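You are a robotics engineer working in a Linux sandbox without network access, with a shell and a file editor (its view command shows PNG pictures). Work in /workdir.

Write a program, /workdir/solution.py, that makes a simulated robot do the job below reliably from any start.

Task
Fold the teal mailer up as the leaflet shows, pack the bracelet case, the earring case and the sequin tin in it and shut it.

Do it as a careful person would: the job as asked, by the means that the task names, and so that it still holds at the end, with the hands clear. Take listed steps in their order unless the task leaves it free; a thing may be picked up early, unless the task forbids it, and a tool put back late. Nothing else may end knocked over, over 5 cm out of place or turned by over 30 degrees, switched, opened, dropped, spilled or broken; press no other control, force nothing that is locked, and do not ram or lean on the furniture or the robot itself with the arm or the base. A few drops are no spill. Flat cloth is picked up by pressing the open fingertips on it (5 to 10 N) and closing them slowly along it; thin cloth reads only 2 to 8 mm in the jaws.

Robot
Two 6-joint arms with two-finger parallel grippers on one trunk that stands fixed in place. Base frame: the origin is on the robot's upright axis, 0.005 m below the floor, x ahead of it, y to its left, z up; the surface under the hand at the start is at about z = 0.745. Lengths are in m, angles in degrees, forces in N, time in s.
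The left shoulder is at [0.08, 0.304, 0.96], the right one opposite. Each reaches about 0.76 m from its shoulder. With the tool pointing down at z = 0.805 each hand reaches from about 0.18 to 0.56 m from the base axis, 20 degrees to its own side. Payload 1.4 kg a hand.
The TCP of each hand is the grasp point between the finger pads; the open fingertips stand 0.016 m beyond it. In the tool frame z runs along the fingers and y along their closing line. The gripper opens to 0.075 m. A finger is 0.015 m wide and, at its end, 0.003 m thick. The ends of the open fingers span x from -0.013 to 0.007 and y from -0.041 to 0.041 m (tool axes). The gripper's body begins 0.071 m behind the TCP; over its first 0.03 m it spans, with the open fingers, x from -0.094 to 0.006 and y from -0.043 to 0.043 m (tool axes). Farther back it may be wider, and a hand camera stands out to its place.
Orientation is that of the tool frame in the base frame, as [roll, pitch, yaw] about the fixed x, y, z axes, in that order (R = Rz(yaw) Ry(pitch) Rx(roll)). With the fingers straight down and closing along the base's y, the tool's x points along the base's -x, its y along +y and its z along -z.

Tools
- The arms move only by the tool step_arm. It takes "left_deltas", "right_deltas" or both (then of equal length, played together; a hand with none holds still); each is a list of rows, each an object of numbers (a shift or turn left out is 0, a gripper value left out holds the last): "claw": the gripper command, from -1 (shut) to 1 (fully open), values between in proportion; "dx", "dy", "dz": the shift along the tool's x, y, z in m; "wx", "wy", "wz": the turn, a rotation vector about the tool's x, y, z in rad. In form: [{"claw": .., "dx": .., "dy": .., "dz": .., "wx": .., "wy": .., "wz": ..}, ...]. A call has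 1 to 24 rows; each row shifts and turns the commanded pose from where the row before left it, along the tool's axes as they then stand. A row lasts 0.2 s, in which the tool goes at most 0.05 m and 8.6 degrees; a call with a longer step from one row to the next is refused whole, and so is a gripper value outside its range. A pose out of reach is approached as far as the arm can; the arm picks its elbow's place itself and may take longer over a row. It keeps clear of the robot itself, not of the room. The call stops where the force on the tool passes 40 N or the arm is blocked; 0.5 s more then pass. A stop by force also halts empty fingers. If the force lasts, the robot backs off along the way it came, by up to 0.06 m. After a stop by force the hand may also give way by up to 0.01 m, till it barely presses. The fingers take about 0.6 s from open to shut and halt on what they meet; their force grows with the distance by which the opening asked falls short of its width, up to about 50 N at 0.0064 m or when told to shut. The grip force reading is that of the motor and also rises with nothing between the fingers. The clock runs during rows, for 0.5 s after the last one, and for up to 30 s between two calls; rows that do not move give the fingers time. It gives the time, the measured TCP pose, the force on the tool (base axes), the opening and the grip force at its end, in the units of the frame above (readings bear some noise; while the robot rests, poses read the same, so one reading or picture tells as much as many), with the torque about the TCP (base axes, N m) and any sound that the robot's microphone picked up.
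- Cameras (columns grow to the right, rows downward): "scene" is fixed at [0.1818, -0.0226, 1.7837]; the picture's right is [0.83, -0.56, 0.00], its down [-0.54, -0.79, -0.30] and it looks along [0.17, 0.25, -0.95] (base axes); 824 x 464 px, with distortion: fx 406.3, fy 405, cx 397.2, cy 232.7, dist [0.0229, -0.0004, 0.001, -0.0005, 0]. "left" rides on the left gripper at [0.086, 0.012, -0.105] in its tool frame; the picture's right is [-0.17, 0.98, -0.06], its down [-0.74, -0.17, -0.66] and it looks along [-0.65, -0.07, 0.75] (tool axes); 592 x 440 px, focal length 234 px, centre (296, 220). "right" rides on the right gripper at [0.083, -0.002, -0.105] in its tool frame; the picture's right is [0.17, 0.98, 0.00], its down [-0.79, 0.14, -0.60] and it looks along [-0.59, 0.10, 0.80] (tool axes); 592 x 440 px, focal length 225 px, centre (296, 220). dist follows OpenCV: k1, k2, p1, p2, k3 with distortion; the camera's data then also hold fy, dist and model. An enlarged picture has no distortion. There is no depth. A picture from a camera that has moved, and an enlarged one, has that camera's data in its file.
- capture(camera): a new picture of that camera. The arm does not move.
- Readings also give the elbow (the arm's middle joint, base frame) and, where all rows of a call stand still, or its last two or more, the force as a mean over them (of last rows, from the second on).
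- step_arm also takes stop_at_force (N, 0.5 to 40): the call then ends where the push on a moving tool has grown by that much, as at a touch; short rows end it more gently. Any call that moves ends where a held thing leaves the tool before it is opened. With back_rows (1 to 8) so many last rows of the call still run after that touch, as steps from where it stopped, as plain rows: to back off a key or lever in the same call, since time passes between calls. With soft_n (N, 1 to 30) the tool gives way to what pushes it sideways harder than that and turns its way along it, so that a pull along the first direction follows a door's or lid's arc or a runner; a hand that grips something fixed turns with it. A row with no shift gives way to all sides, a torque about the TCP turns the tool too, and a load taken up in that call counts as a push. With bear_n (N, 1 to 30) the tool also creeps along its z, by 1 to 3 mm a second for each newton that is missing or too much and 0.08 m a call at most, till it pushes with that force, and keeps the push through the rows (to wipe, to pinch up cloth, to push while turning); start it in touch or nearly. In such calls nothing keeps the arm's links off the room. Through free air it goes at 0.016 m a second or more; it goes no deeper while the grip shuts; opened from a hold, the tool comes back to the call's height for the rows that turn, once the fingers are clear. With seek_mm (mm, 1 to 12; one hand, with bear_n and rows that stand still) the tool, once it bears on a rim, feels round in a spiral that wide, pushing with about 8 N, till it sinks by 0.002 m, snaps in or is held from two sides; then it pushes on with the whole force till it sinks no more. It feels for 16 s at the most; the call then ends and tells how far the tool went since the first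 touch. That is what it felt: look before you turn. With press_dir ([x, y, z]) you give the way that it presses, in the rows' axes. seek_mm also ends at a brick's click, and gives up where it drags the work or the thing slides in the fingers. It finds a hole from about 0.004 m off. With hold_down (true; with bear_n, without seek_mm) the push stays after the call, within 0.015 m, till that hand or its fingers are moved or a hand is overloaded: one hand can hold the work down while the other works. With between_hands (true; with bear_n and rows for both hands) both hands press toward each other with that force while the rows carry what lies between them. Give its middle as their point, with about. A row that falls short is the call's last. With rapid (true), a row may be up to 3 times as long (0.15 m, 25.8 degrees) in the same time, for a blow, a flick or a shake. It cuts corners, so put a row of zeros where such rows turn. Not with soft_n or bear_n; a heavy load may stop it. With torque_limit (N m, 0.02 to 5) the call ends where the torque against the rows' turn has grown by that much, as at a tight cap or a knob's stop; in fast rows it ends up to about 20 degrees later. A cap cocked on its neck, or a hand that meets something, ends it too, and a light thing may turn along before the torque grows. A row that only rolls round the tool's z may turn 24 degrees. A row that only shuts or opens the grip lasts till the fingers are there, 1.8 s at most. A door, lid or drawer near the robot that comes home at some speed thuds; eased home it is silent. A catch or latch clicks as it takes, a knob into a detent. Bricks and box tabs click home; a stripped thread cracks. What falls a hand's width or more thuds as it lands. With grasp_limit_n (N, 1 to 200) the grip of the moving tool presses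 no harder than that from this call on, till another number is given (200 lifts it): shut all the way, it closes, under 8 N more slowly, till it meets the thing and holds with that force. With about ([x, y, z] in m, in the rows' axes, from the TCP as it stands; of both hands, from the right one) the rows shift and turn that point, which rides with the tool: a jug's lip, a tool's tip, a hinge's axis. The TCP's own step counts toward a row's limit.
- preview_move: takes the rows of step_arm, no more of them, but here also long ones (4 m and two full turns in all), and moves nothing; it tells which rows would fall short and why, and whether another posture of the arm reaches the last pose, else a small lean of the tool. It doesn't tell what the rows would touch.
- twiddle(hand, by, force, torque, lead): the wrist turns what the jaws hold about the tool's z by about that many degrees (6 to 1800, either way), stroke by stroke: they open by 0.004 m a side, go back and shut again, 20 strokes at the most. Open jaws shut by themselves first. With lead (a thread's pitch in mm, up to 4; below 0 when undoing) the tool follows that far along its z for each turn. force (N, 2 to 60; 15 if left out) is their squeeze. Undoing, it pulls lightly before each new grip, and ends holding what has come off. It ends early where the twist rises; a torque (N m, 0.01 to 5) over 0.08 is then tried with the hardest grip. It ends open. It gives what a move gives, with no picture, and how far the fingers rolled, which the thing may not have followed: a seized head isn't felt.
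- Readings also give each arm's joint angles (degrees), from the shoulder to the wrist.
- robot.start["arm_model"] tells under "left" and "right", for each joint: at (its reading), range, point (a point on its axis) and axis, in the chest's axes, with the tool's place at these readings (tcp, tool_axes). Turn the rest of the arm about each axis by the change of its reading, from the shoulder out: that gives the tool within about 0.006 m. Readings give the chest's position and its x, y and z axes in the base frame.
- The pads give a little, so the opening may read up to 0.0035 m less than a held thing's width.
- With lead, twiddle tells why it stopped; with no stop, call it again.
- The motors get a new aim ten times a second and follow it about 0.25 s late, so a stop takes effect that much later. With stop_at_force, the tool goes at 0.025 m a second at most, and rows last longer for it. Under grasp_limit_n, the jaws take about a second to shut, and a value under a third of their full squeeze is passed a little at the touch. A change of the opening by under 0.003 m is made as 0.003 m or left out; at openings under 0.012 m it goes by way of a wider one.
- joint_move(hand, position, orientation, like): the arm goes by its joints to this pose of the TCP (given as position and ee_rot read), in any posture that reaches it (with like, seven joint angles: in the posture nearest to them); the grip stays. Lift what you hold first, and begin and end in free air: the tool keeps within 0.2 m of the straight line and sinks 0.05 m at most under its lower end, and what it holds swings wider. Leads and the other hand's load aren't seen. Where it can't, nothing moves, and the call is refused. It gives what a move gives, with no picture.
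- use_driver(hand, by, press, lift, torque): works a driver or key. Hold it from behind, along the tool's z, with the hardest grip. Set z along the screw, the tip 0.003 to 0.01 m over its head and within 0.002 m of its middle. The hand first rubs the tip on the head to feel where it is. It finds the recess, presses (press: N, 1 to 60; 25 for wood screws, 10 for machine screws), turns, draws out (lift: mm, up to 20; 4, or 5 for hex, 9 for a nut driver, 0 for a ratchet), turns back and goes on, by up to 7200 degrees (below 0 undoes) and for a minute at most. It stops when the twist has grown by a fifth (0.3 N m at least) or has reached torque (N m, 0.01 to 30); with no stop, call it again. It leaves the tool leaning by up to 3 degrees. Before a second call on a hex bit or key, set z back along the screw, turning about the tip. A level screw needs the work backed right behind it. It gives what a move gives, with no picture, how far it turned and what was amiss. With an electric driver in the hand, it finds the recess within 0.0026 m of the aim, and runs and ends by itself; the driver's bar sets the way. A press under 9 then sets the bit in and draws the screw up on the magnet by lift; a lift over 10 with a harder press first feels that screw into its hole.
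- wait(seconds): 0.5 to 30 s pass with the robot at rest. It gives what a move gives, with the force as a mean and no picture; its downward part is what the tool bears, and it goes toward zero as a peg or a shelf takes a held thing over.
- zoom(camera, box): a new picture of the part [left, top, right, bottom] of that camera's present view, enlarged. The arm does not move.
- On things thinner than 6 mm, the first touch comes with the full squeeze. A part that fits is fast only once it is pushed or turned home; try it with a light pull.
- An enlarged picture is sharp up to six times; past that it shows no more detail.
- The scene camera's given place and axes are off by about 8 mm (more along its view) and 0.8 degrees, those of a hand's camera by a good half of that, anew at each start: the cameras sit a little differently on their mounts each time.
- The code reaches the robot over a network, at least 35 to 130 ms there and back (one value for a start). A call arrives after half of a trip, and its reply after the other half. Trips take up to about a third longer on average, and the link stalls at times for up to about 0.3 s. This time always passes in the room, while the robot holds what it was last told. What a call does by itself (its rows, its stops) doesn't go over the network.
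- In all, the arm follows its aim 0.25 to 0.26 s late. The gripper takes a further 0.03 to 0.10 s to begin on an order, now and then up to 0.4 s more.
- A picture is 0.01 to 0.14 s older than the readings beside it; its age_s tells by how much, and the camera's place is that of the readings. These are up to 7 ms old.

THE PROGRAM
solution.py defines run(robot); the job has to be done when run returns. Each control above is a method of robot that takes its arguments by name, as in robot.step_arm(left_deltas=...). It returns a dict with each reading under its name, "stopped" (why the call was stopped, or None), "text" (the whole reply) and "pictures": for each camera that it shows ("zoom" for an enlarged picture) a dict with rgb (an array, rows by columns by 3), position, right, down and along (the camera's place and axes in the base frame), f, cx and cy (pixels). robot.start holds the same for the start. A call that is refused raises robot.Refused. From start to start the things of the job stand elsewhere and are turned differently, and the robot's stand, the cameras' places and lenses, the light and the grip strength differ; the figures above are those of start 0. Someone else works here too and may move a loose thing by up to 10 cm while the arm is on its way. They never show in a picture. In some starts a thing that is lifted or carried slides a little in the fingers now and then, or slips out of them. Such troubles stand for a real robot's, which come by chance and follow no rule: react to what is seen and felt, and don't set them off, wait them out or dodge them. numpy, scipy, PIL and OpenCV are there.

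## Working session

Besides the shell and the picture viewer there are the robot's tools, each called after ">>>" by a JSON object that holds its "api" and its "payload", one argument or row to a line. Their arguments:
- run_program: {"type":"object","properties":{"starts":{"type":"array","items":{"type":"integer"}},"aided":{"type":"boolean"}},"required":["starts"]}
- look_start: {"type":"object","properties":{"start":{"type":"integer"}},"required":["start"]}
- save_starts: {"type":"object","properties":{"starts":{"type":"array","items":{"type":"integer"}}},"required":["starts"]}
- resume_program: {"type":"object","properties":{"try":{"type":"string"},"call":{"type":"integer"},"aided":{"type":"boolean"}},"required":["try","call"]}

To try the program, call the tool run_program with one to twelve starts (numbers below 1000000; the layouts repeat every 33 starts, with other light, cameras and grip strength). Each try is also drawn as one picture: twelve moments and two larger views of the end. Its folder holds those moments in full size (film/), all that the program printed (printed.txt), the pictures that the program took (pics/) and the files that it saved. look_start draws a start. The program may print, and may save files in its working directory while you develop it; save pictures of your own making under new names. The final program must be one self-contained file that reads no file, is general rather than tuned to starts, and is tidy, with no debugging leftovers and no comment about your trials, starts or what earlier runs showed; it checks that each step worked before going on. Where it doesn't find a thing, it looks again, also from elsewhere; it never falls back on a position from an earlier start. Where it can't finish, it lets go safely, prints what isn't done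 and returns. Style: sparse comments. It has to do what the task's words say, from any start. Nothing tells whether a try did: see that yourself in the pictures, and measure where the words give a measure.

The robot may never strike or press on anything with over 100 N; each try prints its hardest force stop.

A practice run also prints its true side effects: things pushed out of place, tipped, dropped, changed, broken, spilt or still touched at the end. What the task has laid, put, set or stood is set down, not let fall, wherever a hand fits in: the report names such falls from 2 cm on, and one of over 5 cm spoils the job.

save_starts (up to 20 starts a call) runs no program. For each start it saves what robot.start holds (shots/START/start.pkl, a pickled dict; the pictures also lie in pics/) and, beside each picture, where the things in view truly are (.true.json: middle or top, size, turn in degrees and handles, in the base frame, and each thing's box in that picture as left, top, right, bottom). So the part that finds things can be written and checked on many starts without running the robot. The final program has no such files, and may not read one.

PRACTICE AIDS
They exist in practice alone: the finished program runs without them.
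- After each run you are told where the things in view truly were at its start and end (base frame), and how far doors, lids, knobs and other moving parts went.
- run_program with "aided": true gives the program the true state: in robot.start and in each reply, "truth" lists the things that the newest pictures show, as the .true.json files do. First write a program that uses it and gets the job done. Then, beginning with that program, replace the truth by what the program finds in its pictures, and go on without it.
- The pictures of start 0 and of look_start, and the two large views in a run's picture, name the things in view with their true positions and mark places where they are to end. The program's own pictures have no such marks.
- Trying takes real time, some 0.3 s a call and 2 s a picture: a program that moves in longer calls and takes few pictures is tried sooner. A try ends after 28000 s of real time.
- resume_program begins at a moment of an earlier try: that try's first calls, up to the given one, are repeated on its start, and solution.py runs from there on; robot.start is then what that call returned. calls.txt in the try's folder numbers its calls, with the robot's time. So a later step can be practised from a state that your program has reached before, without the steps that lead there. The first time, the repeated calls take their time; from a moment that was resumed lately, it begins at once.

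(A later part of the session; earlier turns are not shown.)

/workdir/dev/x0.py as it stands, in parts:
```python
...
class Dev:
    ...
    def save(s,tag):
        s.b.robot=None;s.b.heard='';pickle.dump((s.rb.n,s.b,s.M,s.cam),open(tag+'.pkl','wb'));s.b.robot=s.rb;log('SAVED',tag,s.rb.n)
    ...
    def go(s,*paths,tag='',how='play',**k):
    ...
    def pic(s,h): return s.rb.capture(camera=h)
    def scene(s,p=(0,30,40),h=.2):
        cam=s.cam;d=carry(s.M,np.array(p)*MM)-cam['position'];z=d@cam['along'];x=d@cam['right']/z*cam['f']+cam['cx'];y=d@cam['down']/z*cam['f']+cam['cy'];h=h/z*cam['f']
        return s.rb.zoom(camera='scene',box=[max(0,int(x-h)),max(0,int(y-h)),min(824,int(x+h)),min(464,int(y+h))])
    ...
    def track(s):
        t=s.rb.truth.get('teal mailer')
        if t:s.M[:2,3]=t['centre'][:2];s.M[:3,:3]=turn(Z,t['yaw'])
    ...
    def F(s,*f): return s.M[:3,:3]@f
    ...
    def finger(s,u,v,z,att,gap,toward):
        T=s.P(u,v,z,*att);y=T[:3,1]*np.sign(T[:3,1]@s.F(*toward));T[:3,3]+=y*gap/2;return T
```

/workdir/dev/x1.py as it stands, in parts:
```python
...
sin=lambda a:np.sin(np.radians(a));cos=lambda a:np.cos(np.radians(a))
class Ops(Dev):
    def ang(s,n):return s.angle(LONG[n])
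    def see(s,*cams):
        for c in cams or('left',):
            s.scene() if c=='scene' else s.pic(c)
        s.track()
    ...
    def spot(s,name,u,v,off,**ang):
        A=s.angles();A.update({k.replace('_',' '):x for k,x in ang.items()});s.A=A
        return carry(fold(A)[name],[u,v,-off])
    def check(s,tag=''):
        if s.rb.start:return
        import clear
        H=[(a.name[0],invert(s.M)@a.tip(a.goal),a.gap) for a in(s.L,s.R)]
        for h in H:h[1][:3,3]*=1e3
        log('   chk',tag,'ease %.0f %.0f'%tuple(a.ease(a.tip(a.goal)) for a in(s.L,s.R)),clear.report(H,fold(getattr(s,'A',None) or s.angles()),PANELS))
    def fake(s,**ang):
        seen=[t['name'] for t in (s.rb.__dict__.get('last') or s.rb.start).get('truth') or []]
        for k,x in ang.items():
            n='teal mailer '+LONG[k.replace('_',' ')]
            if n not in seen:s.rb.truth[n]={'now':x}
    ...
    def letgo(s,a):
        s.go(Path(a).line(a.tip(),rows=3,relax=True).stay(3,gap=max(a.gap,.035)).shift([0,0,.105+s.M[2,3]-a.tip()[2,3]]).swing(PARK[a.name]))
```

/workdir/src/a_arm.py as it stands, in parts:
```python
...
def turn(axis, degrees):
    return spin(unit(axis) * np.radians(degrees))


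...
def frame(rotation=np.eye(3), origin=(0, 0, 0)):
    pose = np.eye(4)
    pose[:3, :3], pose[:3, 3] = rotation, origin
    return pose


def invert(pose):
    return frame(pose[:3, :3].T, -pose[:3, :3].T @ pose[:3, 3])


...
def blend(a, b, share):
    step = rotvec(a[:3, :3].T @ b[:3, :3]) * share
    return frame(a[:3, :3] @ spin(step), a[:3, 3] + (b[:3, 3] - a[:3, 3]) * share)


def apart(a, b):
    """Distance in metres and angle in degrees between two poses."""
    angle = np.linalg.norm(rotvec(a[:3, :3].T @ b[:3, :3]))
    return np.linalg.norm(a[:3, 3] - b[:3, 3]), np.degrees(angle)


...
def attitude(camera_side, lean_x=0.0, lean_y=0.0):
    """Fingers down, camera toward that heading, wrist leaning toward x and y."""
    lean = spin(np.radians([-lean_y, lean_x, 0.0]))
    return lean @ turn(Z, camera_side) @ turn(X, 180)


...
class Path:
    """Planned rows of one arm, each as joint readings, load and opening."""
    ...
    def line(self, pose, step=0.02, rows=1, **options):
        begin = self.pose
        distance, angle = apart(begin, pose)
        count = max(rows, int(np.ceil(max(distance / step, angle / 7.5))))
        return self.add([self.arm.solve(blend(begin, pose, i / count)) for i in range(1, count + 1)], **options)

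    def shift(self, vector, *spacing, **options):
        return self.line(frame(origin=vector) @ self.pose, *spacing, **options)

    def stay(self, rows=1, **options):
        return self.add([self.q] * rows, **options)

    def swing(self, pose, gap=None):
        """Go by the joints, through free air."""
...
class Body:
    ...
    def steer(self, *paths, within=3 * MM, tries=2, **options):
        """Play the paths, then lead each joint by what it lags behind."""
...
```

```bash
cd /workdir && cat dev/x1.py
```

```text
from x0 import *
LONG={'front':'front wall','back':'back wall','lid':'lid','tuck':'tuck flap'}
for _s in HANDS:
    for k,v in {'front ear':'front ear','back ear':'back ear','outer':'outer wall','top':'wall top','inner':'inner wall','wing':'lid wing'}.items():LONG[f'{_s} {k}']=f'{_s} {v}'
PARK={'left':frame(attitude(180),[.3,.42,.99]),'right':frame(attitude(180),[.3,-.36,.99])}
sin=lambda a:np.sin(np.radians(a));cos=lambda a:np.cos(np.radians(a))
class Ops(Dev):
    def ang(s,n):return s.angle(LONG[n])
    def see(s,*cams):
        for c in cams or('left',):
            s.scene() if c=='scene' else s.pic(c)
        s.track()
    def drag(s,x,y,yaw,f=11,z=55):
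        G=frame(turn(Z,yaw),[x,y,s.M[2,3]]);opts=[]
        for a in(s.L,s.R):
          for u in(-130,130):
            for side in(0,180,-25,25,155,205):
                P=frame(attitude(side),np.r_[u,0,2]*MM)
                try:m=min(np.min(np.r_[q-a.limits[:,0],a.limits[:,1]-q]) for q in(a.solve(blend(s.M,G,k)@P) for k in(0,.5,1)))
                except OutOfReach:continue
                opts.append((m-.1*(side%180>0),a,u,side,P))
        m,a,u,side,P=max(opts,key=lambda o:o[0]);log('drag',a.name,u,side,round(m,2))
        s.hold(a,u,0,(side,),.074,f,z=z,tag='')
        n=int(max(np.array(apart(s.M@P,G@P))/[.012,5]))+1;W=[blend(s.M,G,i/n)@P for i in range(n+1)];p=Path(a)
        for A,B in zip(W,W[1:]):p.line(B,rows=3 if A is W[0] else 1,force=unit(B[:3,3]-A[:3,3])*f*.6-f*Z)
        s.go(p,tag='drag')
        s.go(Path(a).line(a.tip(),rows=3,force=-f*Z).shift([0,0,.003],rows=3,relax=True).shift([0,0,.08]))
        if not s.rb.start:s.M=G
    def pinch(s,name,along,roll=45,sq=13,f=26,slow=8,inset=None,a=None):
        a=a or s.L;_,place,out,poly=PANELS[name];w=max(np.array(poly)@out[:2])-place;n=-out
        h=place*out+along*np.abs(np.cross(out,Z));th=s.ang(name);w*=cos(th)
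        b=inset or min(10,72.5-w)
        def PB(d,z,lean,gap):
            T=s.P(*(h+d*n+z*Z),side,*(lean*n[:2]));y=T[:3,1]*np.sign(T[:3,1]@s.F(*n));T[:3,3]-=y*gap/2;return T
        l0=-2.5;g=(w+b)*MM;opts=[]
        for a in(s.L,s.R):
            for side in heading(out)+np.array([90,-90]):
                r=-1
                try:
                    m=np.degrees(a.solve(PB(b,50,l0,.075))[2])
                    for r in np.arange(0,roll+5,5):a.solve(PB(b,2,r,g))
                except OutOfReach:pass
                if r>0:opts.append((r+min(m,50),a,side))
        _,a,side=max(opts,key=lambda o:o[0]);log(name,a.name,side)
        s.go(Path(a).swing(PB(b,50,l0,.075),gap=.075).line(PB(b,9,l0,.075),.01))
        s.steer(Path(a).stay(),within=.001,tries=3)
        s.go(Path(a).line(PB(b,2,l0,.075),.003).stay(1).stay(4,force=(0,0,-f)))
        p=Path(a).line(PB(b,2,l0+4,g),rows=slow,gap=w*MM)
        for r in np.arange(l0+10,roll,7):
            try:p.line(PB(b,2,r,g),.03)
            except OutOfReach:r-=7;break
        s.go(p,tag='roll %d'%r,grasp_limit_n=sq);s.pic(a.name)
        s.go(Path(a).line(PB(b,2,r-18,g),rows=3).line(PB(b,2,r-18,.075),rows=2,gap=.075,force=(0,0,-8)))
        s.go(Path(a).line(PB(b,10,0,.075),rows=5,relax=True).shift([0,0,.07]),grasp_limit_n=200);s.see(a.name)
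    def margin(s,a,P):return float(a.ease(P))
    def move(s,x,y,yaw,a=None):
        a=a or s.L;G=frame(turn(Z,yaw),[x,y,s.M[2,3]]);th=s.ang('front');opts=[];r=41 if th<50 else 36
        def A(u,t,slope,side,lx,dz=0):return frame(turn(X,90-slope)@attitude(side,lx,0),np.array([u,-61.5-r*cos(t),r*sin(t)+dz])*MM)
        for u in(-40,-25,25,40):
          for side in(0,180):
            for lx in(0,-12,12,-24,24):
              for s1 in((62,75) if th<50 else(th,th+10)):
                s0=max(62,th);m=min(s.margin(a,blend(s.M,G,k)@A(u,t,t,side,lx,dz)) for k,t,dz in((0,s0,0),(0,s0,45),(.5,s1,0),(1,s1,0),(1,s1,45)))
                opts.append((min(m,15)-abs(lx)*.2-(s1-s0)*.2,u,side,lx,s0,s1))
        m,u,side,lx,s0,s1=max(opts);log('move',max(opts))
        P=s.M@A(u,th,s0,side,lx,1.5);c=s.F(0,sin(s0),cos(s0));g0=(63-r)*sin(s0-th)*MM;P[:3,3]-=c*g0/2
        s.go(Path(a).swing(P@frame(origin=(0,0,-.06)),gap=.032).line(P@frame(origin=(0,0,-.025)),.012));s.steer(Path(a).stay(),within=.0015)
        s.go(Path(a).line(P,.007),tag='around');s.pic(a.name)
        s.go(Path(a).stay(1,gap=g0+.002).line(s.M@A(u,s0,s0,side,lx),rows=5,gap=0).stay(3),tag='grip',grasp_limit_n=30);s.see(a.name)
        K=invert(s.M)@a.tip();K=frame(turn(X,s0-s1),(0,0,.002))@K if s0==s1 else frame(origin=(0,0,.002))@about(-.0615*Y,turn(X,s0-s1))@K
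        n=int(max(np.array(apart(s.M@K,G@K))/[.012,4]))+1;p=Path(a)
        for i in range(1,n+1):p.line(blend(s.M,G,i/n)@K)
        s.steer(p,tag='carried');s.pic(a.name)
        if not s.rb.start:s.M=G
        s.track()
        p=Path(a).stay(2,relax=True).stay(2,gap=.06)
        s.go(p.line(p.pose@frame(origin=(0,0,-.05))),grasp_limit_n=200);s.see(a.name)
    def back(s,top=142,U=-30):
        L,R=s.L,s.R;t0=s.ang('tuck');lx=-15
        def chain(b,D,lean=40):
            e=min(b,11+.43*(b-11));q=lambda e:max(e,11+(e-11)/.43)
            Q=fold({'back':b,'lid':q(.8*e),'tuck':t0+.27*e})['tuck'];slope=heading(Q[1:3,1])
            return carry(Q,[U,61.5+D,-4-max(0,15*sin(60-slope))]),slope
        P=lambda p,lean:s.P(*p,turn(X,-lean)@attitude(180,lx,0))
        p0,_=chain(0,223);p0[2]=max(p0[2],3.5)
        s.go(Path(L).swing(P(p0+[0,36,40],40),gap=.003))
        s.hold(R,U,-40,(turn(X,48)@attitude(180,0,0),),.008,14,z=70)
        s.go(Path(L).line(P(p0+[0,32,1],40),.01));s.steer(Path(L).stay(),within=.001)
        s.steer(Path(L).line(P(p0,40),.005),tag='hook');s.pic('left')
        for b in(2,4,7,10,14,19,25,32,39,46):
            p,slope=chain(b,221);s.steer(Path(L).line(P(p,40),.012),tries=1,tag='lift %d %d'%(b,slope) if b in(7,19,46) else '')
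            if b in(7,19,46):s.scene((0,100,60),.25)
        s.save('lifted')
        for D,bb,l in((190,52,28),(160,58,24),(130,64,20),(100,70,16),(80,76,14)):
            p=carry(fold({'back':bb,'lid':l})['lid'],[U,61.5+D,-4]);s.steer(Path(L).line(P(p,40),.01),tries=1)
        s.steer(Path(L).stay(),tag='low');s.scene((0,60,60),.25)
        s.back2(U)
    def wallP(s,end,U,t,lean,side,lx,r=50,off=0):
        ev=1 if end=='back' else -1
        return s.P(*s.spot(end,U,ev*(61.5+r),off+np.interp(t,[100,150],[4,1.5])+max(0,10*sin(67-t)),**{end:t}),turn(X,-ev*lean)@attitude(side,lx,0))
    def crease(s,a,end,P,goal=156,f=14):
        ev=1 if end=='back' else -1
        for i in range(14):
            p=carry(invert(s.M),a.tip()[:3,3])*1e3;t=heading([ev*p[1]-61.5,p[2]])
            if i:log('   tip angle %.0f true %.0f'%(t,s.ang(end)))
            if i and t>goal-2 or i>1 and not s.rb.start:break
            t=np.clip(t+3,143,goal);g=f+min(i*.6,4)
            s.go(Path(a).line(P(t),rows=5,force=s.F(0,-ev*g*.15,-g)),tag='press')
        s.pic(a.name)
        s.go(Path(a).line(P(148),rows=5,force=s.F(0,-ev,-3)))
        p=Path(a)
        for t in(135,120,108,98,90,83,76,68):p.line(P(t),rows=3,relax=True)
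        s.go(p);s.go(Path(a).shift(s.F(0,ev*.04,.06)));s.fake(**{end:90,'left %s ear'%end:-28,'right %s ear'%end:-28})
    def back2(s,U=-30):
        L,R=s.L,s.R
        P=lambda b:s.wallP('back',U,b,np.interp(b,[88,140],[40,28]),180,-12,np.interp(b,[84,110],[62,50]))
        for b in np.linspace(84,137,7):s.steer(Path(L).line(P(b),rows=2),tries=1,tag='push %d'%b if b>125 else '')
        s.crease(L,'back',P);s.unhold(R);s.see('scene')
    def angles(s):return {n:s.ang(n) for n in LONG}
    def spot(s,name,u,v,off,**ang):
        A=s.angles();A.update({k.replace('_',' '):x for k,x in ang.items()});s.A=A
        return carry(fold(A)[name],[u,v,-off])
    def check(s,tag=''):
        if s.rb.start:return
        import clear
        H=[(a.name[0],invert(s.M)@a.tip(a.goal),a.gap) for a in(s.L,s.R)]
        for h in H:h[1][:3,3]*=1e3
        log('   chk',tag,'ease %.0f %.0f'%tuple(a.ease(a.tip(a.goal)) for a in(s.L,s.R)),clear.report(H,fold(getattr(s,'A',None) or s.angles()),PANELS))
    def fake(s,**ang):
        seen=[t['name'] for t in (s.rb.__dict__.get('last') or s.rb.start).get('truth') or []]
        for k,x in ang.items():
            n='teal mailer '+LONG[k.replace('_',' ')]
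            if n not in seen:s.rb.truth[n]={'now':x}
    def unhold(s,a,up=.09):
        p=Path(a).line(a.tip(),rows=3,relax=True);s.go(p.line(p.pose@frame(origin=(0,0,-.012)),rows=2).shift([0,0,up]))
    def front(s,U=-22):
        L,R=s.L,s.R;t0=s.ang('front')
        P=lambda t:s.wallP('front',U,t,np.interp(t,[80,140],[38,30]),0,5,np.interp(t,[84,110],[53,50]))
        s.go(Path(L).swing(s.P(-160,0,110,0,-5,-5),gap=.05));s.go(Path(R).swing(frame(origin=s.F(0,-.025,.04))@P(t0),gap=.003))
        s.hold(L,-148,26,(0,-5,-3),.05,22,z=60)
        s.steer(Path(R).line(frame(origin=s.F(0,-.015,0))@P(t0),.01),within=.001,tries=3);s.check()
        for t in np.linspace(t0+3,137,int((137-t0)/9)):
            s.steer(Path(R).line(P(t),rows=2),tag='front %d'%t if t>120 else '',tries=1);s.check(round(t))
        s.crease(R,'front',P);s.see('right')
    def ear(s,side,end,top=158):
        sg=-1 if side=='left' else 1;a=s.b.arms[side];ev=1 if end=='back' else -1;name=f'{side} {end} ear';w=s.ang(end)
        keys=[(0,270,-40,-8),(30,272,-40,-16),(55,275,-36,-28),(78,255,-27,-36),(95,220,-25,-32),(115,198,-25,-25),(160,185,-25,-24)] if ev>0 else [(0,180,-28,-22),(90,180,-32,0),(170,180,-26,14)]
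        def P(t,off=0):
            cam,lx,ly=[np.interp(t,*np.array(keys).T[[0,i]]) for i in(1,2,3)]
            return s.P(*s.spot(name,sg*(95.3+45),ev*(61.5+14),6+off,**{name:t,end:np.interp(t,[0,40],[w,83])}),90-sg*(cam-90),-sg*lx,ly)
        t0=s.ang(name)
        s.go(Path(a).swing(frame(origin=s.F(sg*.05,0,.08))@P(t0,18-2*ev),gap=.003));s.check('above')
        s.steer(Path(a).line(P(t0,18-2*ev),.012));s.check()
        for t in np.linspace(t0+5,top,int((top-t0)/15)):
            s.steer(Path(a).line(P(t),rows=2),tries=1+(t>top-1),tag='ear %d'%t if t>top-1 else '');s.check(round(t))
        s.pic(side)
        p=Path(a)
        for t in(140,125,110,98,88,78,65):p.line(P(t),rows=2,relax=True)
        s.go(p.shift(s.F(sg*.04,-.03*(ev>0),.08)));s.fake(**{name:82});s.check('off');s.see(side)
    def fear(s,side,top=160):
        sg=-1 if side=='left' else 1;a=s.b.arms[side];name=f'{side} front ear';w=s.ang('front');t0=s.ang(name)
        def P(t,wall,off=0,up=0,roll=None):
            p=s.spot(name,sg*(95.3+38),-61.5-35-up,off,**{name:t,'front':wall});h=90-sg*(90-(t if roll is None else roll))
            return s.P(*p,turn(X,90-wall)@turn(Z,h)@attitude(180,-15,0))
        ts=next(t for t in np.arange(t0,60,2) if min(a.ease(P(t0,w,0,z,t)) for z in(0,45))>3);log('front ear from',t0,ts)
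        s.go(Path(a).swing(P(t0,w,0,60,ts),gap=.045));s.steer(Path(a).line(P(t0,w,0,35,ts)));s.check()
        s.steer(Path(a).line(P(t0,w,0,0,ts),.01),tag='around');s.check()
        s.go(Path(a).stay(1,gap=.016).line(P(ts,w),rows=4,gap=0).stay(2),tag='grip',grasp_limit_n=15);s.pic(side)
        for W in np.split(np.linspace(ts,top,19)[1:],3):
            p=Path(a)
            for t in W:p.line(P(t,84))
            s.steer(p,tries=1,tag='ear %d'%t);s.check(t)
        s.pic(side);p=Path(a)
        for t in np.linspace(top,90,14):p.line(P(t,85),relax=True)
        s.go(p.stay(3,gap=.03));s.pic(side);s.go(Path(a).line(P(90,85,0,50)),grasp_limit_n=200);s.fake(**{name:90});s.see(side)
    def square(s,side,f=7):
        sg=-1 if side=='left' else 1;a=s.b.arms[side];f0,b0=s.ang('front'),s.ang('back')
        def P(wf,wb,dz=0):
            A,B=[s.spot(f'{side} {e} ear',sg*(95.3+45),ev*(61.5+52.5),0,front=wf,back=wb) for e,ev in(('front',-1),('back',1))]
            y=unit((B-A)*[.5,1,.5]);R=spin(np.cross(Y,y))@attitude(90-90*sg,sg*3,0)
            return s.P(*((A+B)/2+dz*Z-R@[-2,0,0]),R),(np.linalg.norm(B-A)-5)*MM
        T,g=P(f0,b0,40);s.go(Path(a).swing(T,gap=g));s.steer(Path(a).line(P(f0,b0,8)[0],.008),within=.001,tries=3,tag='over ears');s.pic(side);s.check()
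        p=Path(a).line(P(f0,b0,0)[0],rows=3,force=(0,0,-2))
        for k in np.linspace(0,1,6)[1:]:
            T,g=P(f0+(93-f0)*k,b0+(93-b0)*k);p.line(T,gap=g,force=(0,0,-f*k-2*(1-k)))
        s.go(p.stay(2),tag='down');s.pic(side);s.check()
        p=Path(a).stay(3,force=(0,0,0))
        for w in(91,89,87,85):
            T,g=P(w,w);p.line(T,rows=2,gap=g)
        s.go(p.shift([0,0,.008],rows=3).shift([0,0,.04]));s.fake(front=88,back=88);s.see(side)
    def sideP(s,side,t1,phi,lean,gap,r=46,V=-22,off=0):
        sg=-1 if side=='left' else 1;h2=np.interp(phi,[30,80,140,180],[0,11,66,90])
        p=s.spot(side+' inner',sg*(168+r),V,off+np.interp(t1+phi,[90,180],[4.5,1.5]),**{side+' outer':t1,side+' top':h2,side+' inner':phi-h2})
        if gap is None:gap=(sg*(sg*100.5-p[0]))/cos(lean)*MM
        return s.finger(*p,(turn(Y,sg*lean)@attitude(270,0,-20),),gap,(sg,0,0)),gap
    def holdat(s,side,u,gap=.07,f=22,v=-14):
        a=s.b.arms[side];sg=-1 if side=='left' else 1;att=(90-90*sg,sg*28,0)
        s.go(Path(a).swing(s.P(sg*u,v,115,*att),gap=gap));s.hold(a,sg*u,v,att,gap,f,z=60)
    def side0(s,side,top=97,V=-14,r=42):
        a=s.b.arms[side];sg=-1 if side=='left' else 1;f0=s.ang(side+' inner')
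        def P(t1,phi,slope,off=0):return s.P(*s.spot(side+' inner',sg*(168+r),V,off,**{side+' outer':t1,side+' top':0,side+' inner':phi}),turn(Y,sg*(90-slope))@attitude(270,0,-20))
        s0=50;g0=(62-r)*sin(s0-f0);P0=P(0,f0,s0,g0/2-2)
        s.go(Path(a).swing(P0@frame(origin=(0,0,-.08)),gap=.024).line(P0@frame(origin=(0,0,-.028)),.012));s.steer(Path(a).stay(),within=.0015)
        s.steer(Path(a).line(P0,.007),tag='around');s.check()
        s.go(Path(a).stay(1,gap=g0*MM+.002).line(P(8,s0-8,s0),rows=5,gap=0).stay(2),tag='grip',grasp_limit_n=20)
        W=[(t,np.interp(t,[8,40,top],[s0,75,104])) for t in np.linspace(18,top,8)]
        for t,sl in W:s.steer(Path(a).line(P(t,sl-t,sl),rows=2),tries=1,tag='up'*int(t>90));s.check(round(t))
        s.pic(side);p=Path(a)
        for t in(85,70,55,45):p.line(P(t,15,t+15),relax=True)
        s.go(p.stay(2,gap=.024).line(p.pose@frame(origin=(0,0,-.035))),grasp_limit_n=200)
        s.go(Path(a).shift(s.F(sg*.035,0,-.02),gap=.003));s.fake(**{side+' outer':45,side+' inner':10});s.see(side)
    def roof(s,side,lean=46,r=13,f=27):
        a=s.b.arms[side];sg=-1 if side=='left' else 1;f0=s.ang(side+' inner')+s.ang(side+' top');t0=s.ang(side+' outer')
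        def P(t1,phi,h2,off=0):return s.P(*s.spot(side+' inner',sg*(168+r),-5,off+5,**{side+' outer':t1,side+' top':h2,side+' inner':phi-h2}),turn(Z,yaw)@attitude(90+90*sg,sg*lean,0))
        for yaw in(0,8,-8,16,-16,24,-24):
            if min(a.ease(P(t0,f0,0,12)),a.ease(P(90,90,90)))>5:break
        log('roof yaw',yaw)
        s.go(Path(a).shift([0,0,.04]).swing(frame(origin=s.F(sg*.03,0,.03))@P(t0,f0,0,12),gap=.025))
        s.steer(Path(a).line(P(t0,f0,0,12)));s.check()
        for t1,phi in[(t0+(90-t0)*k,f0+20*k) for k in np.linspace(.25,1,4)]+[(90,65),(90,85)]:
            s.steer(Path(a).line(P(t1,phi,(phi-f0)/5),rows=2),tries=1);s.check(phi);s.hs(side)
        for k in(.3,.6,1):
            s.go(Path(a).line(P(90,90,13+77*k),rows=4,force=s.F(-sg*4,0,-f*k)),tag='roof');s.hs(side);s.check()
        for i in range(3):s.go(Path(a).stay(10).stay(10,force=s.F(-sg*2,0,-f)));s.hs(side)
        s.pic(side)
        s.go(Path(a).line(a.tip(),rows=4,relax=True).shift(s.F(sg*.01,0,.02),rows=3).shift(s.F(sg*.07,0,0),rows=5).shift(s.F(sg*.01,0,.03)));s.see(side)
        s.fake(**{side+' inner':40,side+' top':48,side+' outer':50})
    def hs(s,side):log('      h',s.ang(side+' outer'),s.ang(side+' top'),s.ang(side+' inner'),'FB',s.ang('front'),s.ang('back'))
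    def rollP(s,side,t1,phi,lean,r=44,V=-18,off=0):
        sg=-1 if side=='left' else 1;h2=np.interp(phi,[80,150,165,180],[45,85,85,62])
        p=s.spot(side+' inner',sg*(168+r),V,off+1.5,**{side+' outer':90,side+' top':h2,side+' inner':phi-h2});s.A[side+' outer']=t1
        gap=(100.5-sg*p[0])/cos(lean)*MM
        return s.M@about(sg*.0982*X,turn(Y,sg*(90-t1)))@invert(s.M)@s.finger(*p,(turn(Y,sg*lean)@attitude(270,0,-20),),gap,(sg,0,0)),gap
    def side1(s,side):
        a=s.b.arms[side];sg=-1 if side=='left' else 1;f0=s.ang(side+' inner')+s.ang(side+' top');t0=s.ang(side+' outer')
        P,g=s.rollP(side,t0-6,95,7)
        s.go(Path(a).swing(P@frame(origin=(0,0,-.05)),gap=g+.006));s.steer(Path(a).line(P@frame(origin=(0,0,-.02))));s.check();s.pic(side)
        s.go(Path(a).line(P,.007));s.check()
        for t in np.linspace(t0+8,90,4):
            P,g=s.rollP(side,t,90,np.interp(t,[t0,90],[9,18]));s.steer(Path(a).line(P,rows=2,gap=g),tries=1,tag='up');s.hs(side);s.check(t)
        s.pic(side)
    def side2(s,side):
        a=s.b.arms[side];sg=-1 if side=='left' else 1;p=Path(a);s.b.heard=''
        Q=lambda l,z:s.P(sg*95.5,-18,z,turn(Y,-sg*l)@attitude(270,0,-20))
        for phi in(105,120,135,150,160,170,180):
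            P,g=s.rollP(side,90,phi,np.interp(phi,[90,150,180],[18,-6,0]));p.line(P,rows=2,gap=g-.002,force=(0,0,-3*sin(phi)))
        s.go(p.stay(3,gap=0),tag='shut',grasp_limit_n=35);s.hs(side);s.pic(side);s.save('shut');s.letgo(s.R if a is s.L else s.L)
        if 'click' not in s.b.heard:
            s.go(Path(a).stay(2,gap=.015,relax=True).line(Q(0,48),rows=4).stay(2),tag='up');s.hs(side);s.go(Path(a).stay(3,gap=0),tag='regrip');s.hs(side)
        for l in(6,12,18,24):
            if 'click' in s.b.heard:break
            s.go(Path(a).line(Q(l,47),rows=4,force=(0,0,-12)).stay(2),tag='roll');s.hs(side);s.check(l)
        s.go(Path(a).line(a.tip(),rows=3,relax=True).stay(4,gap=.04),grasp_limit_n=200)
        s.go(Path(a).line(s.P(sg*92,-18,95,270,0,-20)));s.see(side)
    def wallhold(s,side,f=16):
        a=s.b.arms[side];sg=-1 if side=='left' else 1;P=lambda z:s.P(sg*95,-12,z,270,0,-20)
        s.steer(Path(a).swing(P(90),gap=.03));s.steer(Path(a).line(P(42),.008))
        s.go(Path(a).stay(4,gap=.005).stay(3,force=(0,0,-f)),tag='hold')
    def top(s,side,fs=(6,12,20,28),lean=46):
        a=s.b.arms[side];sg=-1 if side=='left' else 1
        P=lambda z:s.P(sg*80,-5,z,90+90*sg,sg*lean,0)
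        s.go(Path(a).shift([0,0,.07]).swing(P(100),gap=.04));s.steer(Path(a).line(P(80),.007));s.check()
        s.go(Path(a).line(P(70),.003))
        for f in fs:s.go(Path(a).stay(3,force=(0,0,-f)).stay(2),tag='top');s.hs(side)
        s.unhold(a,.04);s.pic(side)
    def letgo(s,a):
        s.go(Path(a).line(a.tip(),rows=3,relax=True).stay(3,gap=max(a.gap,.035)).shift([0,0,.105+s.M[2,3]-a.tip()[2,3]]).swing(PARK[a.name]))
```

```bash
cd /workdir && cat dev/devkit.py dev/clear.py dev/d.sh dev/last.sh dev/off.py dev/vis.py; cat solution.py; ls dev src; ls runs/073_start12 runs/073_start12/pics | tail -30
```

```text
import pickle,numpy as np,time
np.set_printoptions(suppress=True,precision=1,linewidth=220)
LOG=open('log.txt','w');TRACE=open('trace.txt','w')
def log(*a): print(*a,file=LOG);LOG.flush()
SHORT={'front wall':'F','back wall':'B','lid':'L','tuck flap':'T'}
for s in('left','right'):
    for k,v in {'front ear':'fe','back ear':'be','outer wall':'o','wall top':'t','inner wall':'i','lid wing':'w'}.items():SHORT[s+' '+k]=s[0].upper()+v
def truthline(tr):
    o=[]
    for t in tr:
        n=t['name']
        if n=='teal mailer':o.insert(0,"%.0f,%.0f,%.0f"%tuple(np.array(t['centre'])*1e3)+f" y{t['yaw']:.0f}"+(f" t{t['tilt']}" if t['tilt'] else ''))
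        elif n[12:] in SHORT and abs(t.get('now',0))>.5:o.append(f"{SHORT[n[12:]]}={t['now']:.0f}")
    return ' '.join(o[:1]+sorted(o[1:]))
class Spy:
    """Counts calls, keeps replies and logs what is unusual."""
    def __init__(s,robot,n=0):s._r=robot;s.start=robot.start;s.Refused=robot.Refused;s.n=n;s.truth={};s.calls=[];s.t=0;s._tr(robot.start)
    def _tr(s,r):
        for t in r.get('truth') or []:s.truth[t['name']]=t
    def __getattr__(s,k):
        f=getattr(s._r,k)
        def g(**a):
            try:r=f(**a)
            except s.Refused as e:log('   REFUSED',k,str(e)[:200]);raise
            s.n+=1;s._tr(r);s.t=r.get('time_s',s.t);s.last=r
            if r.get('truth'):print(f'#{s.n}',truthline(r['truth']),file=TRACE,flush=True)
            if k in('capture','zoom'):
                if r.get('truth'):log(f'  #{s.n}',truthline(r['truth']))
            else:
                x=[l for l in r['text'].split('\n') if not l.startswith(('time_s','left_','right_','chest','left joints allow','right joints allow','stops so far'))]
                if x:log(f'  #{s.n} !!',' | '.join(x)[:300])
            return r
        return g
# offline clearance model (mm, tip frame)
import numpy as np,cv2
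def _loft(secs):
    E=[]
    for s in secs:E+=list(zip(s,np.roll(s,1,0)))
    for a,b in zip(secs,secs[1:]):E+=list(zip(a,b))
    return E
def _rect(x0,x1,y0,y1,h):return np.array([[x0,y0,-h],[x1,y0,-h],[x1,y1,-h],[x0,y1,-h]],float)
def gedges(gap):
    g=gap*500;E=[]
    for s in(1,-1):E+=_loft([_rect(a,b,s*g,s*(g+t),h) for h,a,b,t in((0,-5,6,3),(20,-19,7,7),(40,-40,8,16),(55,-68,8,26),(62,-95,8,28),(80,-95,8,28))])
    E+=_loft([_rect(-92,4,-44,44,h) for h in(80,105)])+_loft([_rect(-92,4,-g,g,70)])
    t=np.arange(10)*np.pi/5
    E+=_loft([np.c_[-44+r*np.cos(t),r*np.sin(t),-h+0*t] for h,r in((105,30),(150,30),(160,45),(260,50))])
    E+=_loft([_rect(78,118,-15,25,h) for h in(112,150)])+[(np.array([-14,0,-135.]),np.array([80,5,-135.]))]
    return E
_c={}
def gpoints(gap):
    k=round(gap*500)
    if k not in _c:_c[k]=np.vstack([np.linspace(a,b,int(np.linalg.norm(b-a)/4)+2) for a,b in gedges(k/500)])
    return _c[k]
def polydist(P,poly):
    a=np.array(poly,float);b=np.roll(a,-1,0);d=b-a;r=P[:,None,:2]-a
    t=np.clip((r*d).sum(-1)/(d*d).sum(-1),0,1);e=np.linalg.norm(r-t[...,None]*d,axis=-1).min(1)
    with np.errstate(all='ignore'):ins=(((a[:,1]>P[:,1:2])!=(b[:,1]>P[:,1:2]))&(r[...,0]<d[:,0]*r[...,1]/d[:,1])).sum(1)%2
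    return np.hypot(e*(1-ins),P[:,2])
def report(hands,poses,PANELS,limit=8,skip=14):
    """hands: [(name,T in mailer mm,gap)]"""
    o=[];W=[]
    for n,T,gap in hands:
        G=gpoints(gap);P=G@T[:3,:3].T+T[:3,3];W.append(P);k=G[:,2]<-skip;P=P[k];G=G[k]
        if P[:,2].min()<limit-3:o.append(f'{n}-table {P[:,2].min():.0f}@h{-G[P[:,2].argmin(),2]:.0f}')
        for name,Q in poses.items():
            d=polydist((P-Q[:3,3])@Q[:3,:3],PANELS[name][3]);e=d-np.minimum(limit,-G[:,2]*.12)
            if e.min()<0:i=e.argmin();o.append(f'{n}-{name} {d[i]:.0f}@h{-G[i,2]:.0f}x{G[i,0]:.0f}')
    if len(W)>1:
        from scipy.spatial import cKDTree
        d=cKDTree(W[0]).query(W[1])[0].min()
        if d<20:o.append(f'hands {d:.0f}')
    return ' '.join(o)
def draw(hands,poses,PANELS,S=.75):
    out=[]
    for A,c in(([[1,0,0],[0,-1,0]],(210,170)),([[1,0,0],[0,0,-1]],(210,280)),([[0,1,0],[0,0,-1]],(210,280))):
        im=np.full((300,420,3),255,'u1');f=lambda P:(P@np.array(A).T*S+c).astype(int)
        for name,Q in poses.items():cv2.polylines(im,[f(np.c_[PANELS[name][3],np.zeros(len(PANELS[name][3]))]@Q[:3,:3].T+Q[:3,3])],1,(130,130,0),1,16)
        for (n,T,gap),col in zip(hands,((0,0,220),(40,40,40))):
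            for e in gedges(gap):cv2.polylines(im,[f(np.array(e)@T[:3,:3].T+T[:3,3])],0,col,1,16)
        out.append(im)
    return np.hstack(out)
def room(T,gap,poses,PANELS,names,skip=22):
    G=gpoints(gap);G=G[G[:,2]<-skip];P=G@T[:3,:3].T+T[:3,3];m=P[:,2].min()
    for n in names:Q=poses[n];m=min(m,polydist((P-Q[:3,3])@Q[:3,:3],PANELS[n][3]).min())
    return m
#!/bin/bash
cd /workdir; python3 dev/dry.py $@ 2>&1 | tail -3; cat /tmp/dry/log.txt | sed -E 's/np.float64//g; s/([0-9])\.[0-9]{3,}/\1/g; s/ [lr]-[a-z]+ (front ear|back ear|inner) [0-9]@h([123][0-9]|4[0-2])x-?[0-9]+//g' | grep -v "ease [0-9][0-9] [0-9][0-9] *$" | grep -v '^#' | awk '{k=$0; sub(/.*ease -?[0-9]+ -?[0-9]+/,"",k); if(k!=p||k==" ")print; p=k}'
#!/bin/bash
# usage: last.sh [skip pics] [count] [cols] [width]
cd /workdir; D=$(ls -d runs/*/ | tail -1); echo $D; cut -c1-220 ${D}log.txt | sed 's/ gap 0.0$//' | awk -v s="${FROM:-0}" 'NR>s'; tail -5 ${D}printed.txt; tail -1 ${D}calls.txt
if [ -n "$1" ]; then python3 dev/mont.py dev/a.png ${3:-4} ${4:-400} $(ls ${D}pics/*.png | tail -n +$(($1+1)) | head -${2:-12}); fi
# offline helpers
import sys,os;sys.path.insert(0,'/workdir/dev');os.makedirs('/tmp/dry',exist_ok=True);os.chdir('/tmp/dry')
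from x0 import *
import clear
st=pickle.load(open('/workdir/shots/12/start.pkl','rb'));ARM={h[0].upper():Arm(h,st) for h in HANDS}
def W(x,y,yaw):return frame(turn(Z,yaw),[x,y,.742])
def T(p,*att):return frame(attitude(*att),p)
def margin(h,M,P):
    a=ARM[h];Q=P.copy();Q[:3,3]*=MM
    return float(a.ease(M@Q))
def show(frames,draw=None):
    ims=[]
    for i,(hands,ang) in enumerate(frames):
        P=fold(ang);r=clear.report(hands,P,PANELS)
        if r:print(i,r)
        if draw and i in draw:ims.append(clear.draw(hands,P,PANELS))
    if ims:cv2.imwrite('/workdir/dev/a.png',np.vstack(ims))
import numpy as np,cv2
from scipy.spatial.transform import Rotation as Ro
from scipy.optimize import least_squares
HALF=[(0,-114),(5,-115.3),(9,-119.5),(10.3,-124.5),(95.5,-124.5),(95.5,-122.5),(128.5,-120.5),(153,-107),(153,-69),(149,-65),(96,-65),(96,-62.8),(162.7,-62.8),(162.7,-59),(168,-58.7),(230,-56),
 (230,56),(168,58.7),(162.7,59),(162.7,62.8),(96,62.8),(96,65),(149,65),(153,69),(153,107),(128.5,120.5),(95.5,122.5),(95.5,124.5),(88,125),(88,127),(96,128.5),(105,133),(113,139),(123,149.5),(141,177.5),(141,218),(88,236.5),(88,243.9),(82.5,243.9),(82.5,276),(81.3,284),(77,291.5),(69,297.7),(59,300),(0,300)]
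OUT=np.array(HALF+[(-u,v) for u,v in HALF[-2:0:-1]])/1000
def samples(poly,step=0.005,minlen=0.006):
    P=[];T=[]
    for a,b in zip(poly,np.roll(poly,-1,0)):
        L=np.linalg.norm(b-a)
        if L<minlen:continue
        n=max(1,int(L/step))
        for i in range(n):P.append(a+(b-a)*(i+.5)/n);T.append((b-a)/L)
    return np.array(P),np.array(T)
P2,T2=samples(OUT)
k=~((np.abs(P2[:,0])<0.155)&(np.abs(np.abs(P2[:,1])-0.064)<0.003))&~((np.abs(P2[:,0])>0.229)&(np.abs(np.abs(P2[:,1])-0.0325)<0.014))&~((np.abs(P2[:,0])<0.1)&(np.abs(P2[:,1]-0.125)<0.005))
P3=np.c_[P2[k],np.zeros(k.sum())];N3=np.c_[T2[k,1],-T2[k,0],np.zeros(k.sum())]
def campose(p): return Ro.from_matrix(np.c_[p['right'],p['down'],p['along']]).as_matrix(),np.array(p['position'],float)
def proj(p,R,t,X):
    d=(X-t)@R;z=np.maximum(d[...,2],1e-3);x=d[...,0]/z;y=d[...,1]/z
    if p.get('dist') is not None:
        k1,k2,p1,p2,k3=p['dist'];r2=x*x+y*y;k=1+r2*(k1+r2*(k2+r2*k3));x,y=x*k+2*p1*x*y+p2*(r2+2*x*x),y*k+p1*(r2+2*y*y)+2*p2*x*y
    return np.stack([x*p['f']+p['cx']-.5,y*p.get('fy',p['f'])+p['cy']-.5],-1)
def edges(p,a,n,L):
    im=p['rgb'].astype('f4');s=np.arange(-L-5,L+5.01,0.5)
    xy=(a[:,None]+s[None,:,None]*n[:,None]).astype('f4')
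    c=cv2.remap(im,xy[...,0],xy[...,1],cv2.INTER_LINEAR,borderValue=0)
    te=(c[...,1]-c[...,0]);tn=te/(c[...,1]+c[...,0]+20);br=c.max(-1)
    m=len(s);i=np.arange(10,m-10)
    g=te[:,i-2]+te[:,i-1]-te[:,i+1]-te[:,i+2]
    ok=(tn[:,i-6]>0.12)&(tn[:,i+8]<tn[:,i-6]-0.12)&(br[:,i+9]>0.62*br[:,i-6])
    sc=g*ok*(1-0.4*np.abs(s[i])/L)
    j=sc.argmax(1);r=np.arange(len(a));good=(sc[r,j]>8)&(j>0)&(j<len(i)-1)
    j=np.clip(j,1,len(i)-2);y0,y1,y2=g[r,j-1],g[r,j],g[r,j+1]
    return s[i][j]+0.5*np.clip(0.5*(y0-y2)/np.minimum(y0-2*y1+y2,-1e-3),-1,1),good
def fitcam(p,X,N,Ls=(30,20,10,5,3)):
    R0,t0=campose(p);x=np.zeros(6)
    f=lambda x,X:proj(p,Ro.from_rotvec(x[3:]).as_matrix()@R0,t0+x[:3],X)
    T=np.cross([0,0,1],N)
    for L in Ls:
        a=f(x,X);t=f(x,X+T*1e-3)-a;n=np.c_[t[:,1],-t[:,0]];n/=np.linalg.norm(n,axis=1)[:,None]+1e-9;n*=np.sign(((f(x,X+N*1e-3)-a)*n).sum(1))[:,None]
        d,g=edges(p,a,n,L);b=a+d[:,None]*n
        r=least_squares(lambda x:np.r_[((f(x,X[g])-b[g])*n[g]).sum(1),x[:3]/0.05*L/10,x[3:]/0.3*L/10],x,loss='cauchy',f_scale=L/5,x_scale=0.01);x=r.x
    C=np.linalg.inv(r.jac.T@r.jac)
    return Ro.from_rotvec(x[3:]).as_matrix()@R0,t0+x[:3],g.sum(),np.median(np.abs(r.fun)),np.sqrt(np.diag(C)),(g,r.fun[:-6])
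import sys;sys.path.insert(0,'/workdir/dev')
from x1 import *
def run(robot):
    s=d=Ops(robot,'072_start12/roofed.pkl');L,R,F=d.L,d.R,d.F
    d.fake(front=88,tuck=17,left_inner=103,left_top=77,left_outer=90,right_inner=13,right_outer=44,right_top=50,back=88,lid=-8,left_back_ear=90,right_back_ear=81,left_front_ear=90,right_front_ear=78)
    s.side1('right');s.side2('right');s.save('right')
dev:
__pycache__
a.png
an2.py
an3.py
an4.py
an5.py
an6.py
an7.py
an8.py
b.png
cal.pkl
clear.py
d.sh
devkit.py
dry.py
e1.py
e2.py
e3.py
e4.py
f1.py
f2.py
f3.py
f4.py
geo.py
kin.py
last.sh
lib0.py
lib1.py
m0.png
m1.png
m2.png
mont.py
off.py
rect.png
rect.py
s_move.py
summ.py
top.py
tr.sh
vis.py
x0.py
x1.py

src:
a_arm.py
b_model.py
runs/073_start12:
calls.txt
film
film.png
log.txt
pics
printed.txt
right.pkl
shut.pkl
solution.py
trace.txt

runs/073_start12/pics:
528_right.json
528_right.png
532_right.json
532_right.png
538_right.json
538_right.png
540_right.json
540_right.png
548_right.json
548_right.png
```

View /workdir/runs/073_start12/film.png

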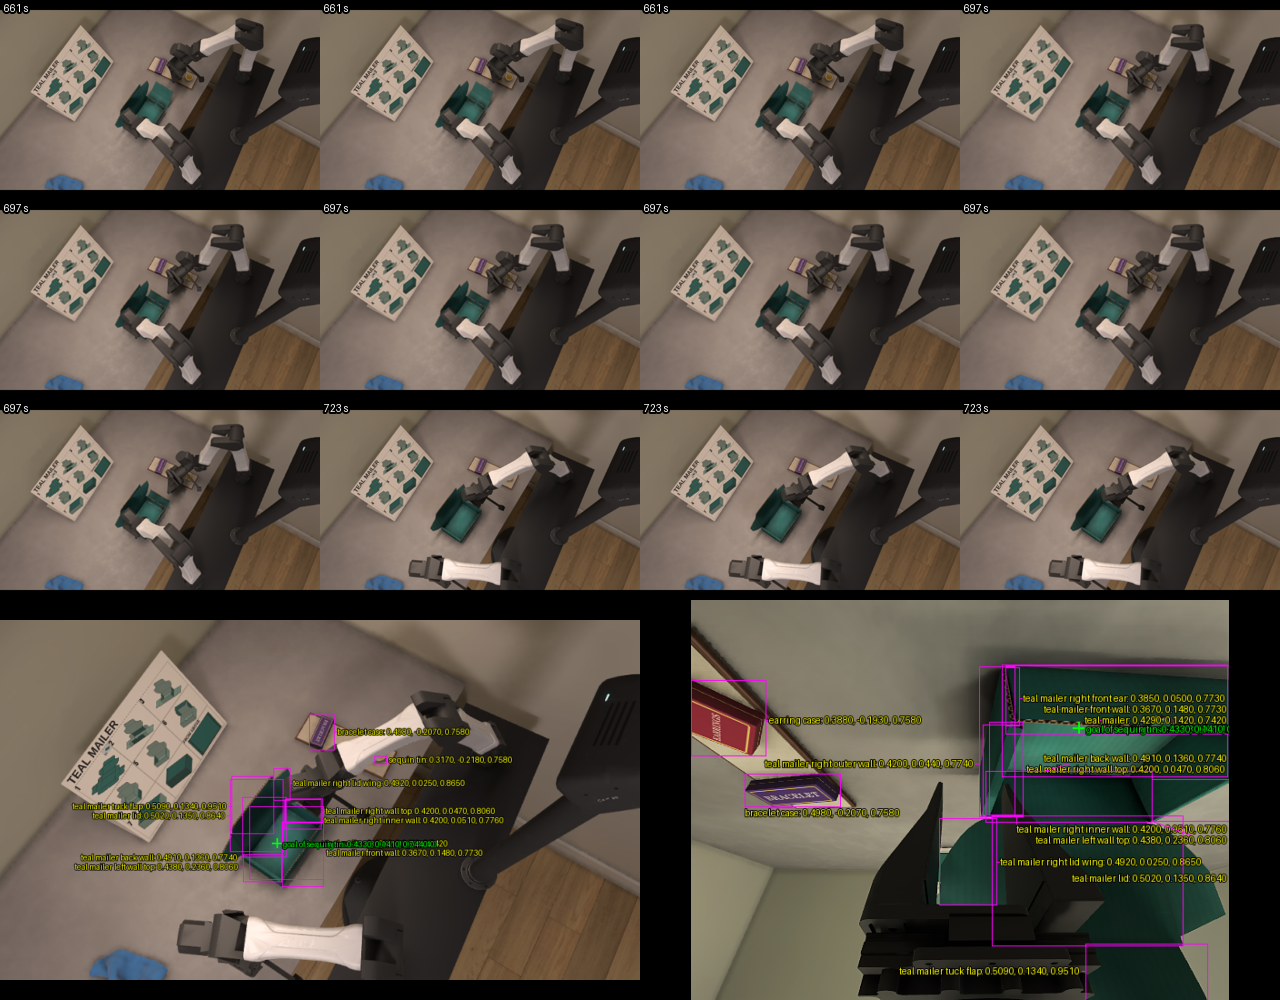

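```bash
cd /workdir && cat runs/073_start12/log.txt | tail -30; cat dev/dry.py; tail -5 runs/073_start12/calls.txt
```

```text
  #458 419,115,742 y-95 F=88 Lbe=90 Lfe=90 Li=104 Lo=90 Lt=76 Rbe=85 Rfe=84 Ri=13 Ro=44 Rt=51
#460 up r at119,-18,65 err-2,1,-1 F1,-1,-3 g 52.4 0.4
      h 65.4 63.0 16.3 FB 88.0 88
#461 up r at104,-18,67 err2,1,0 F1,-2,-2 g 52.4 0.0
      h 74.3 62.8 16.2 FB 88.0 88
#462 up r at89,-18,65 err-0,0,1 F4,-2,0 g 52.4 0.0
      h 85.0 64.0 16.2 FB 88.0 88
#463 up r at75,-18,60 err1,-1,-0 F5,-4,1 g 55.4 0.1
      h 90.1 71.9 17.6 FB 88.0 88
  #464 419,115,742 y-95 F=88 Lbe=90 Lfe=90 Li=104 Lo=90 Lt=76 Rbe=90 Rfe=90 Ri=18 Ro=90 Rt=72
#465 shut r at96,-18,22 err-2,1,13 F-0,0,5 g 13.2 30.7
      h 90.4 72.6 98.9 FB 88.0 88
  #466 419,115,742 y-94 F=88 Lbe=90 Lfe=90 Li=104 Lo=90 Lt=76 Rbe=90 Rfe=90 Ri=99 Ro=90 Rt=72
SAVED shut 466
#468 up r at96,-18,48 err1,-1,-4 F-0,-1,-3 g 14.8 1.2
      h 89.2 74.6 96.1 FB 88.0 88.3
#469 regrip r at96,-18,48 err3,-2,-3 F1,1,0 g 9.2 32.4
      h 89.9 69.5 109.1 FB 88.0 88.3
#470 roll r at96,-18,47 err-9,-2,-14 F5,-2,5 g 9.2 38.3
      h 90.4 76.3 103.9 FB 87.8 87.9
  #471 !! heard: click, click
#471 roll r at96,-18,47 err-21,0,-11 F6,-2,6 g 10.4 39.2
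      h 90.4 79.5 100.8 FB 87.9 88.0
  #474 429,142,742 y-96 B=89 F=89 L=-9 Lt=76 Rbe=90 Rfe=90 Ri=104 Ro=90 Rt=75 T=19
SAVED right 474
import sys,os,runpy,numpy as np
os.makedirs('/tmp/dry',exist_ok=True);os.chdir('/tmp/dry');sys.path.insert(0,'/workdir/dev')
import x0
class Fake:
    class Refused(Exception):pass
    start={}
    def __getattr__(s,k):
        def f(**a):
            r={'text':'time_s','stopped':None,'pictures':{}}
            for h in('left','right'):r.update({h+'_force':np.zeros(3),h+'_wrist_torque':np.zeros(3),h+'_finger_gap':0.002})
            return r
        return f
play=x0.Body.play
def p2(s,*p,**k):
    play(s,*p,**k)
    for a in s.arms.values():a.q=a.goal
    if x0.between(s)<12:x0.log('   ARMS NEAR',round(x0.between(s)))
x0.Body.play=p2
if len(sys.argv)>1:
    def tr(s):s.M[:2,3]=[float(a) for a in sys.argv[1:3]];s.M[:3,:3]=x0.turn(x0.Z,float(sys.argv[3]))
    x0.Dev.track=tr
runpy.run_path('/workdir/solution.py')['run'](Fake());print('dry ok')
470 717.6 s step_arm
471 719.4 s step_arm
472 721.6 s step_arm
473 723.1 s step_arm
474 723.1 s capture
```

```bash
cd /workdir && cat >> dev/x1.py <<'EOF'
    def wing(s,side,top=157,along=56,d=46):
        a=s.b.arms[side];sg=-1 if side=='left' else 1;name=side+' wing';t0=s.ang(name);tilt=s.ang('back')+s.ang('lid')-90
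        def P(t,off=0):
            o=np.interp(t,[0,90,160],[6,5.5,2.7])+off
            p=s.spot(name,sg*(87.3+d),124.5+along,o,**{name:t})
            gap=max(3,d*sin(t)-o*cos(t)+1.3+np.interp(t,[30,80,105,135],[0,12,12,0]))*MM
            return s.finger(*p,(turn(X,tilt)@attitude(90+90*sg,sg*46,0),),gap,(0,1,0)),gap
        T,g=P(t0,14)
        s.go(Path(a).swing(frame(origin=s.F(sg*.05,-.04,.01))@T,gap=g).line(frame(origin=s.F(sg*.04,0,0))@T));s.check('out')
        s.steer(Path(a).line(T,.012));s.check('behind')
        for W in np.split(np.linspace(t0,top,17)[1:],8):
            p=Path(a)
            for t in W:T,g=P(t);p.line(T,gap=g)
            s.steer(p,tries=1,tag='wing %d'%t);s.check(round(t));log('      w',s.ang(name),'lid',s.ang('lid'))
        s.pic(side);p=Path(a)
        for t in np.linspace(top,70,12)[1:]:T,g=P(t);p.line(T,rows=2,gap=g,relax=True)
        s.go(p.shift(s.F(sg*.05,0,0)).shift(s.F(0,-.06,.02)));s.fake(**{name:88});s.see(side)
    def wallhold2(s,side,f=16,v=-32,lean=30):
        a=s.b.arms[side];sg=-1 if side=='left' else 1;P=lambda z:s.P(sg*95,v,42,270,0,-lean)@frame(origin=(0,0,-z*MM))
        s.steer(Path(a).swing(P(50),gap=.03));s.check('over wall');s.steer(Path(a).line(P(0),.008));s.check('on wall')
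        s.go(Path(a).stay(4,gap=.005).stay(3,force=(0,0,-f)),tag='hold')
EOF
cat > solution.py <<'EOF'
import sys;sys.path.insert(0,'/workdir/dev')
from x1 import *
def run(robot):
    s=d=Ops(robot,'073_start12/right.pkl');L,R,F=d.L,d.R,d.F
    d.fake(front=89,tuck=19,left_inner=103,left_top=77,left_outer=90,right_inner=103,right_outer=90,right_top=77,back=89,lid=-9,left_back_ear=90,right_back_ear=90,left_front_ear=90,right_front_ear=90)
    s.go(Path(R).shift(s.F(.06,0,.02)))
    s.wallhold2('left');s.wing('right');s.save('rwing')
    s.letgo(L);s.wallhold2('right');s.wing('left');s.save('wings');s.scene((0,30,90),.2)
EOF
dev/d.sh
```

```text
  File "a_arm", line 256, in swing
  File "a_arm", line 179, in solve
x0.OutOfReach: the right hand cannot reach [0.463, -0.046, 0.865]
```

```bash
cd /workdir && cat >> dev/x1.py <<'EOF'
    def shove(s,side,x,y,yaw):
        a=s.b.arms[side];G=frame(turn(Z,yaw),[x,y,s.M[2,3]]);s.wallhold2(side,f=0);K=invert(s.M)@a.tip()
        n=int(max(np.array(apart(s.M@K,G@K))/[.01,3]))+1;p=Path(a)
        for i in range(1,n+1):p.line(blend(s.M,G,i/n)@K)
        s.steer(p,tag='carried');s.go(Path(a).stay(3,force=(0,0,-16)));s.M=G;s.pic(side)
        if s.rb.start:s.track()
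EOF
sed -i "s/s.wallhold2('left');s.wing/s.shove('left',.39,.13,-76);s.wing/" solution.py; dev/d.sh .39 .13 -76
```

```text
  File "a_arm", line 246, in line
  File "a_arm", line 179, in solve
x0.OutOfReach: the right hand cannot reach [0.511, -0.022, 0.859]
```

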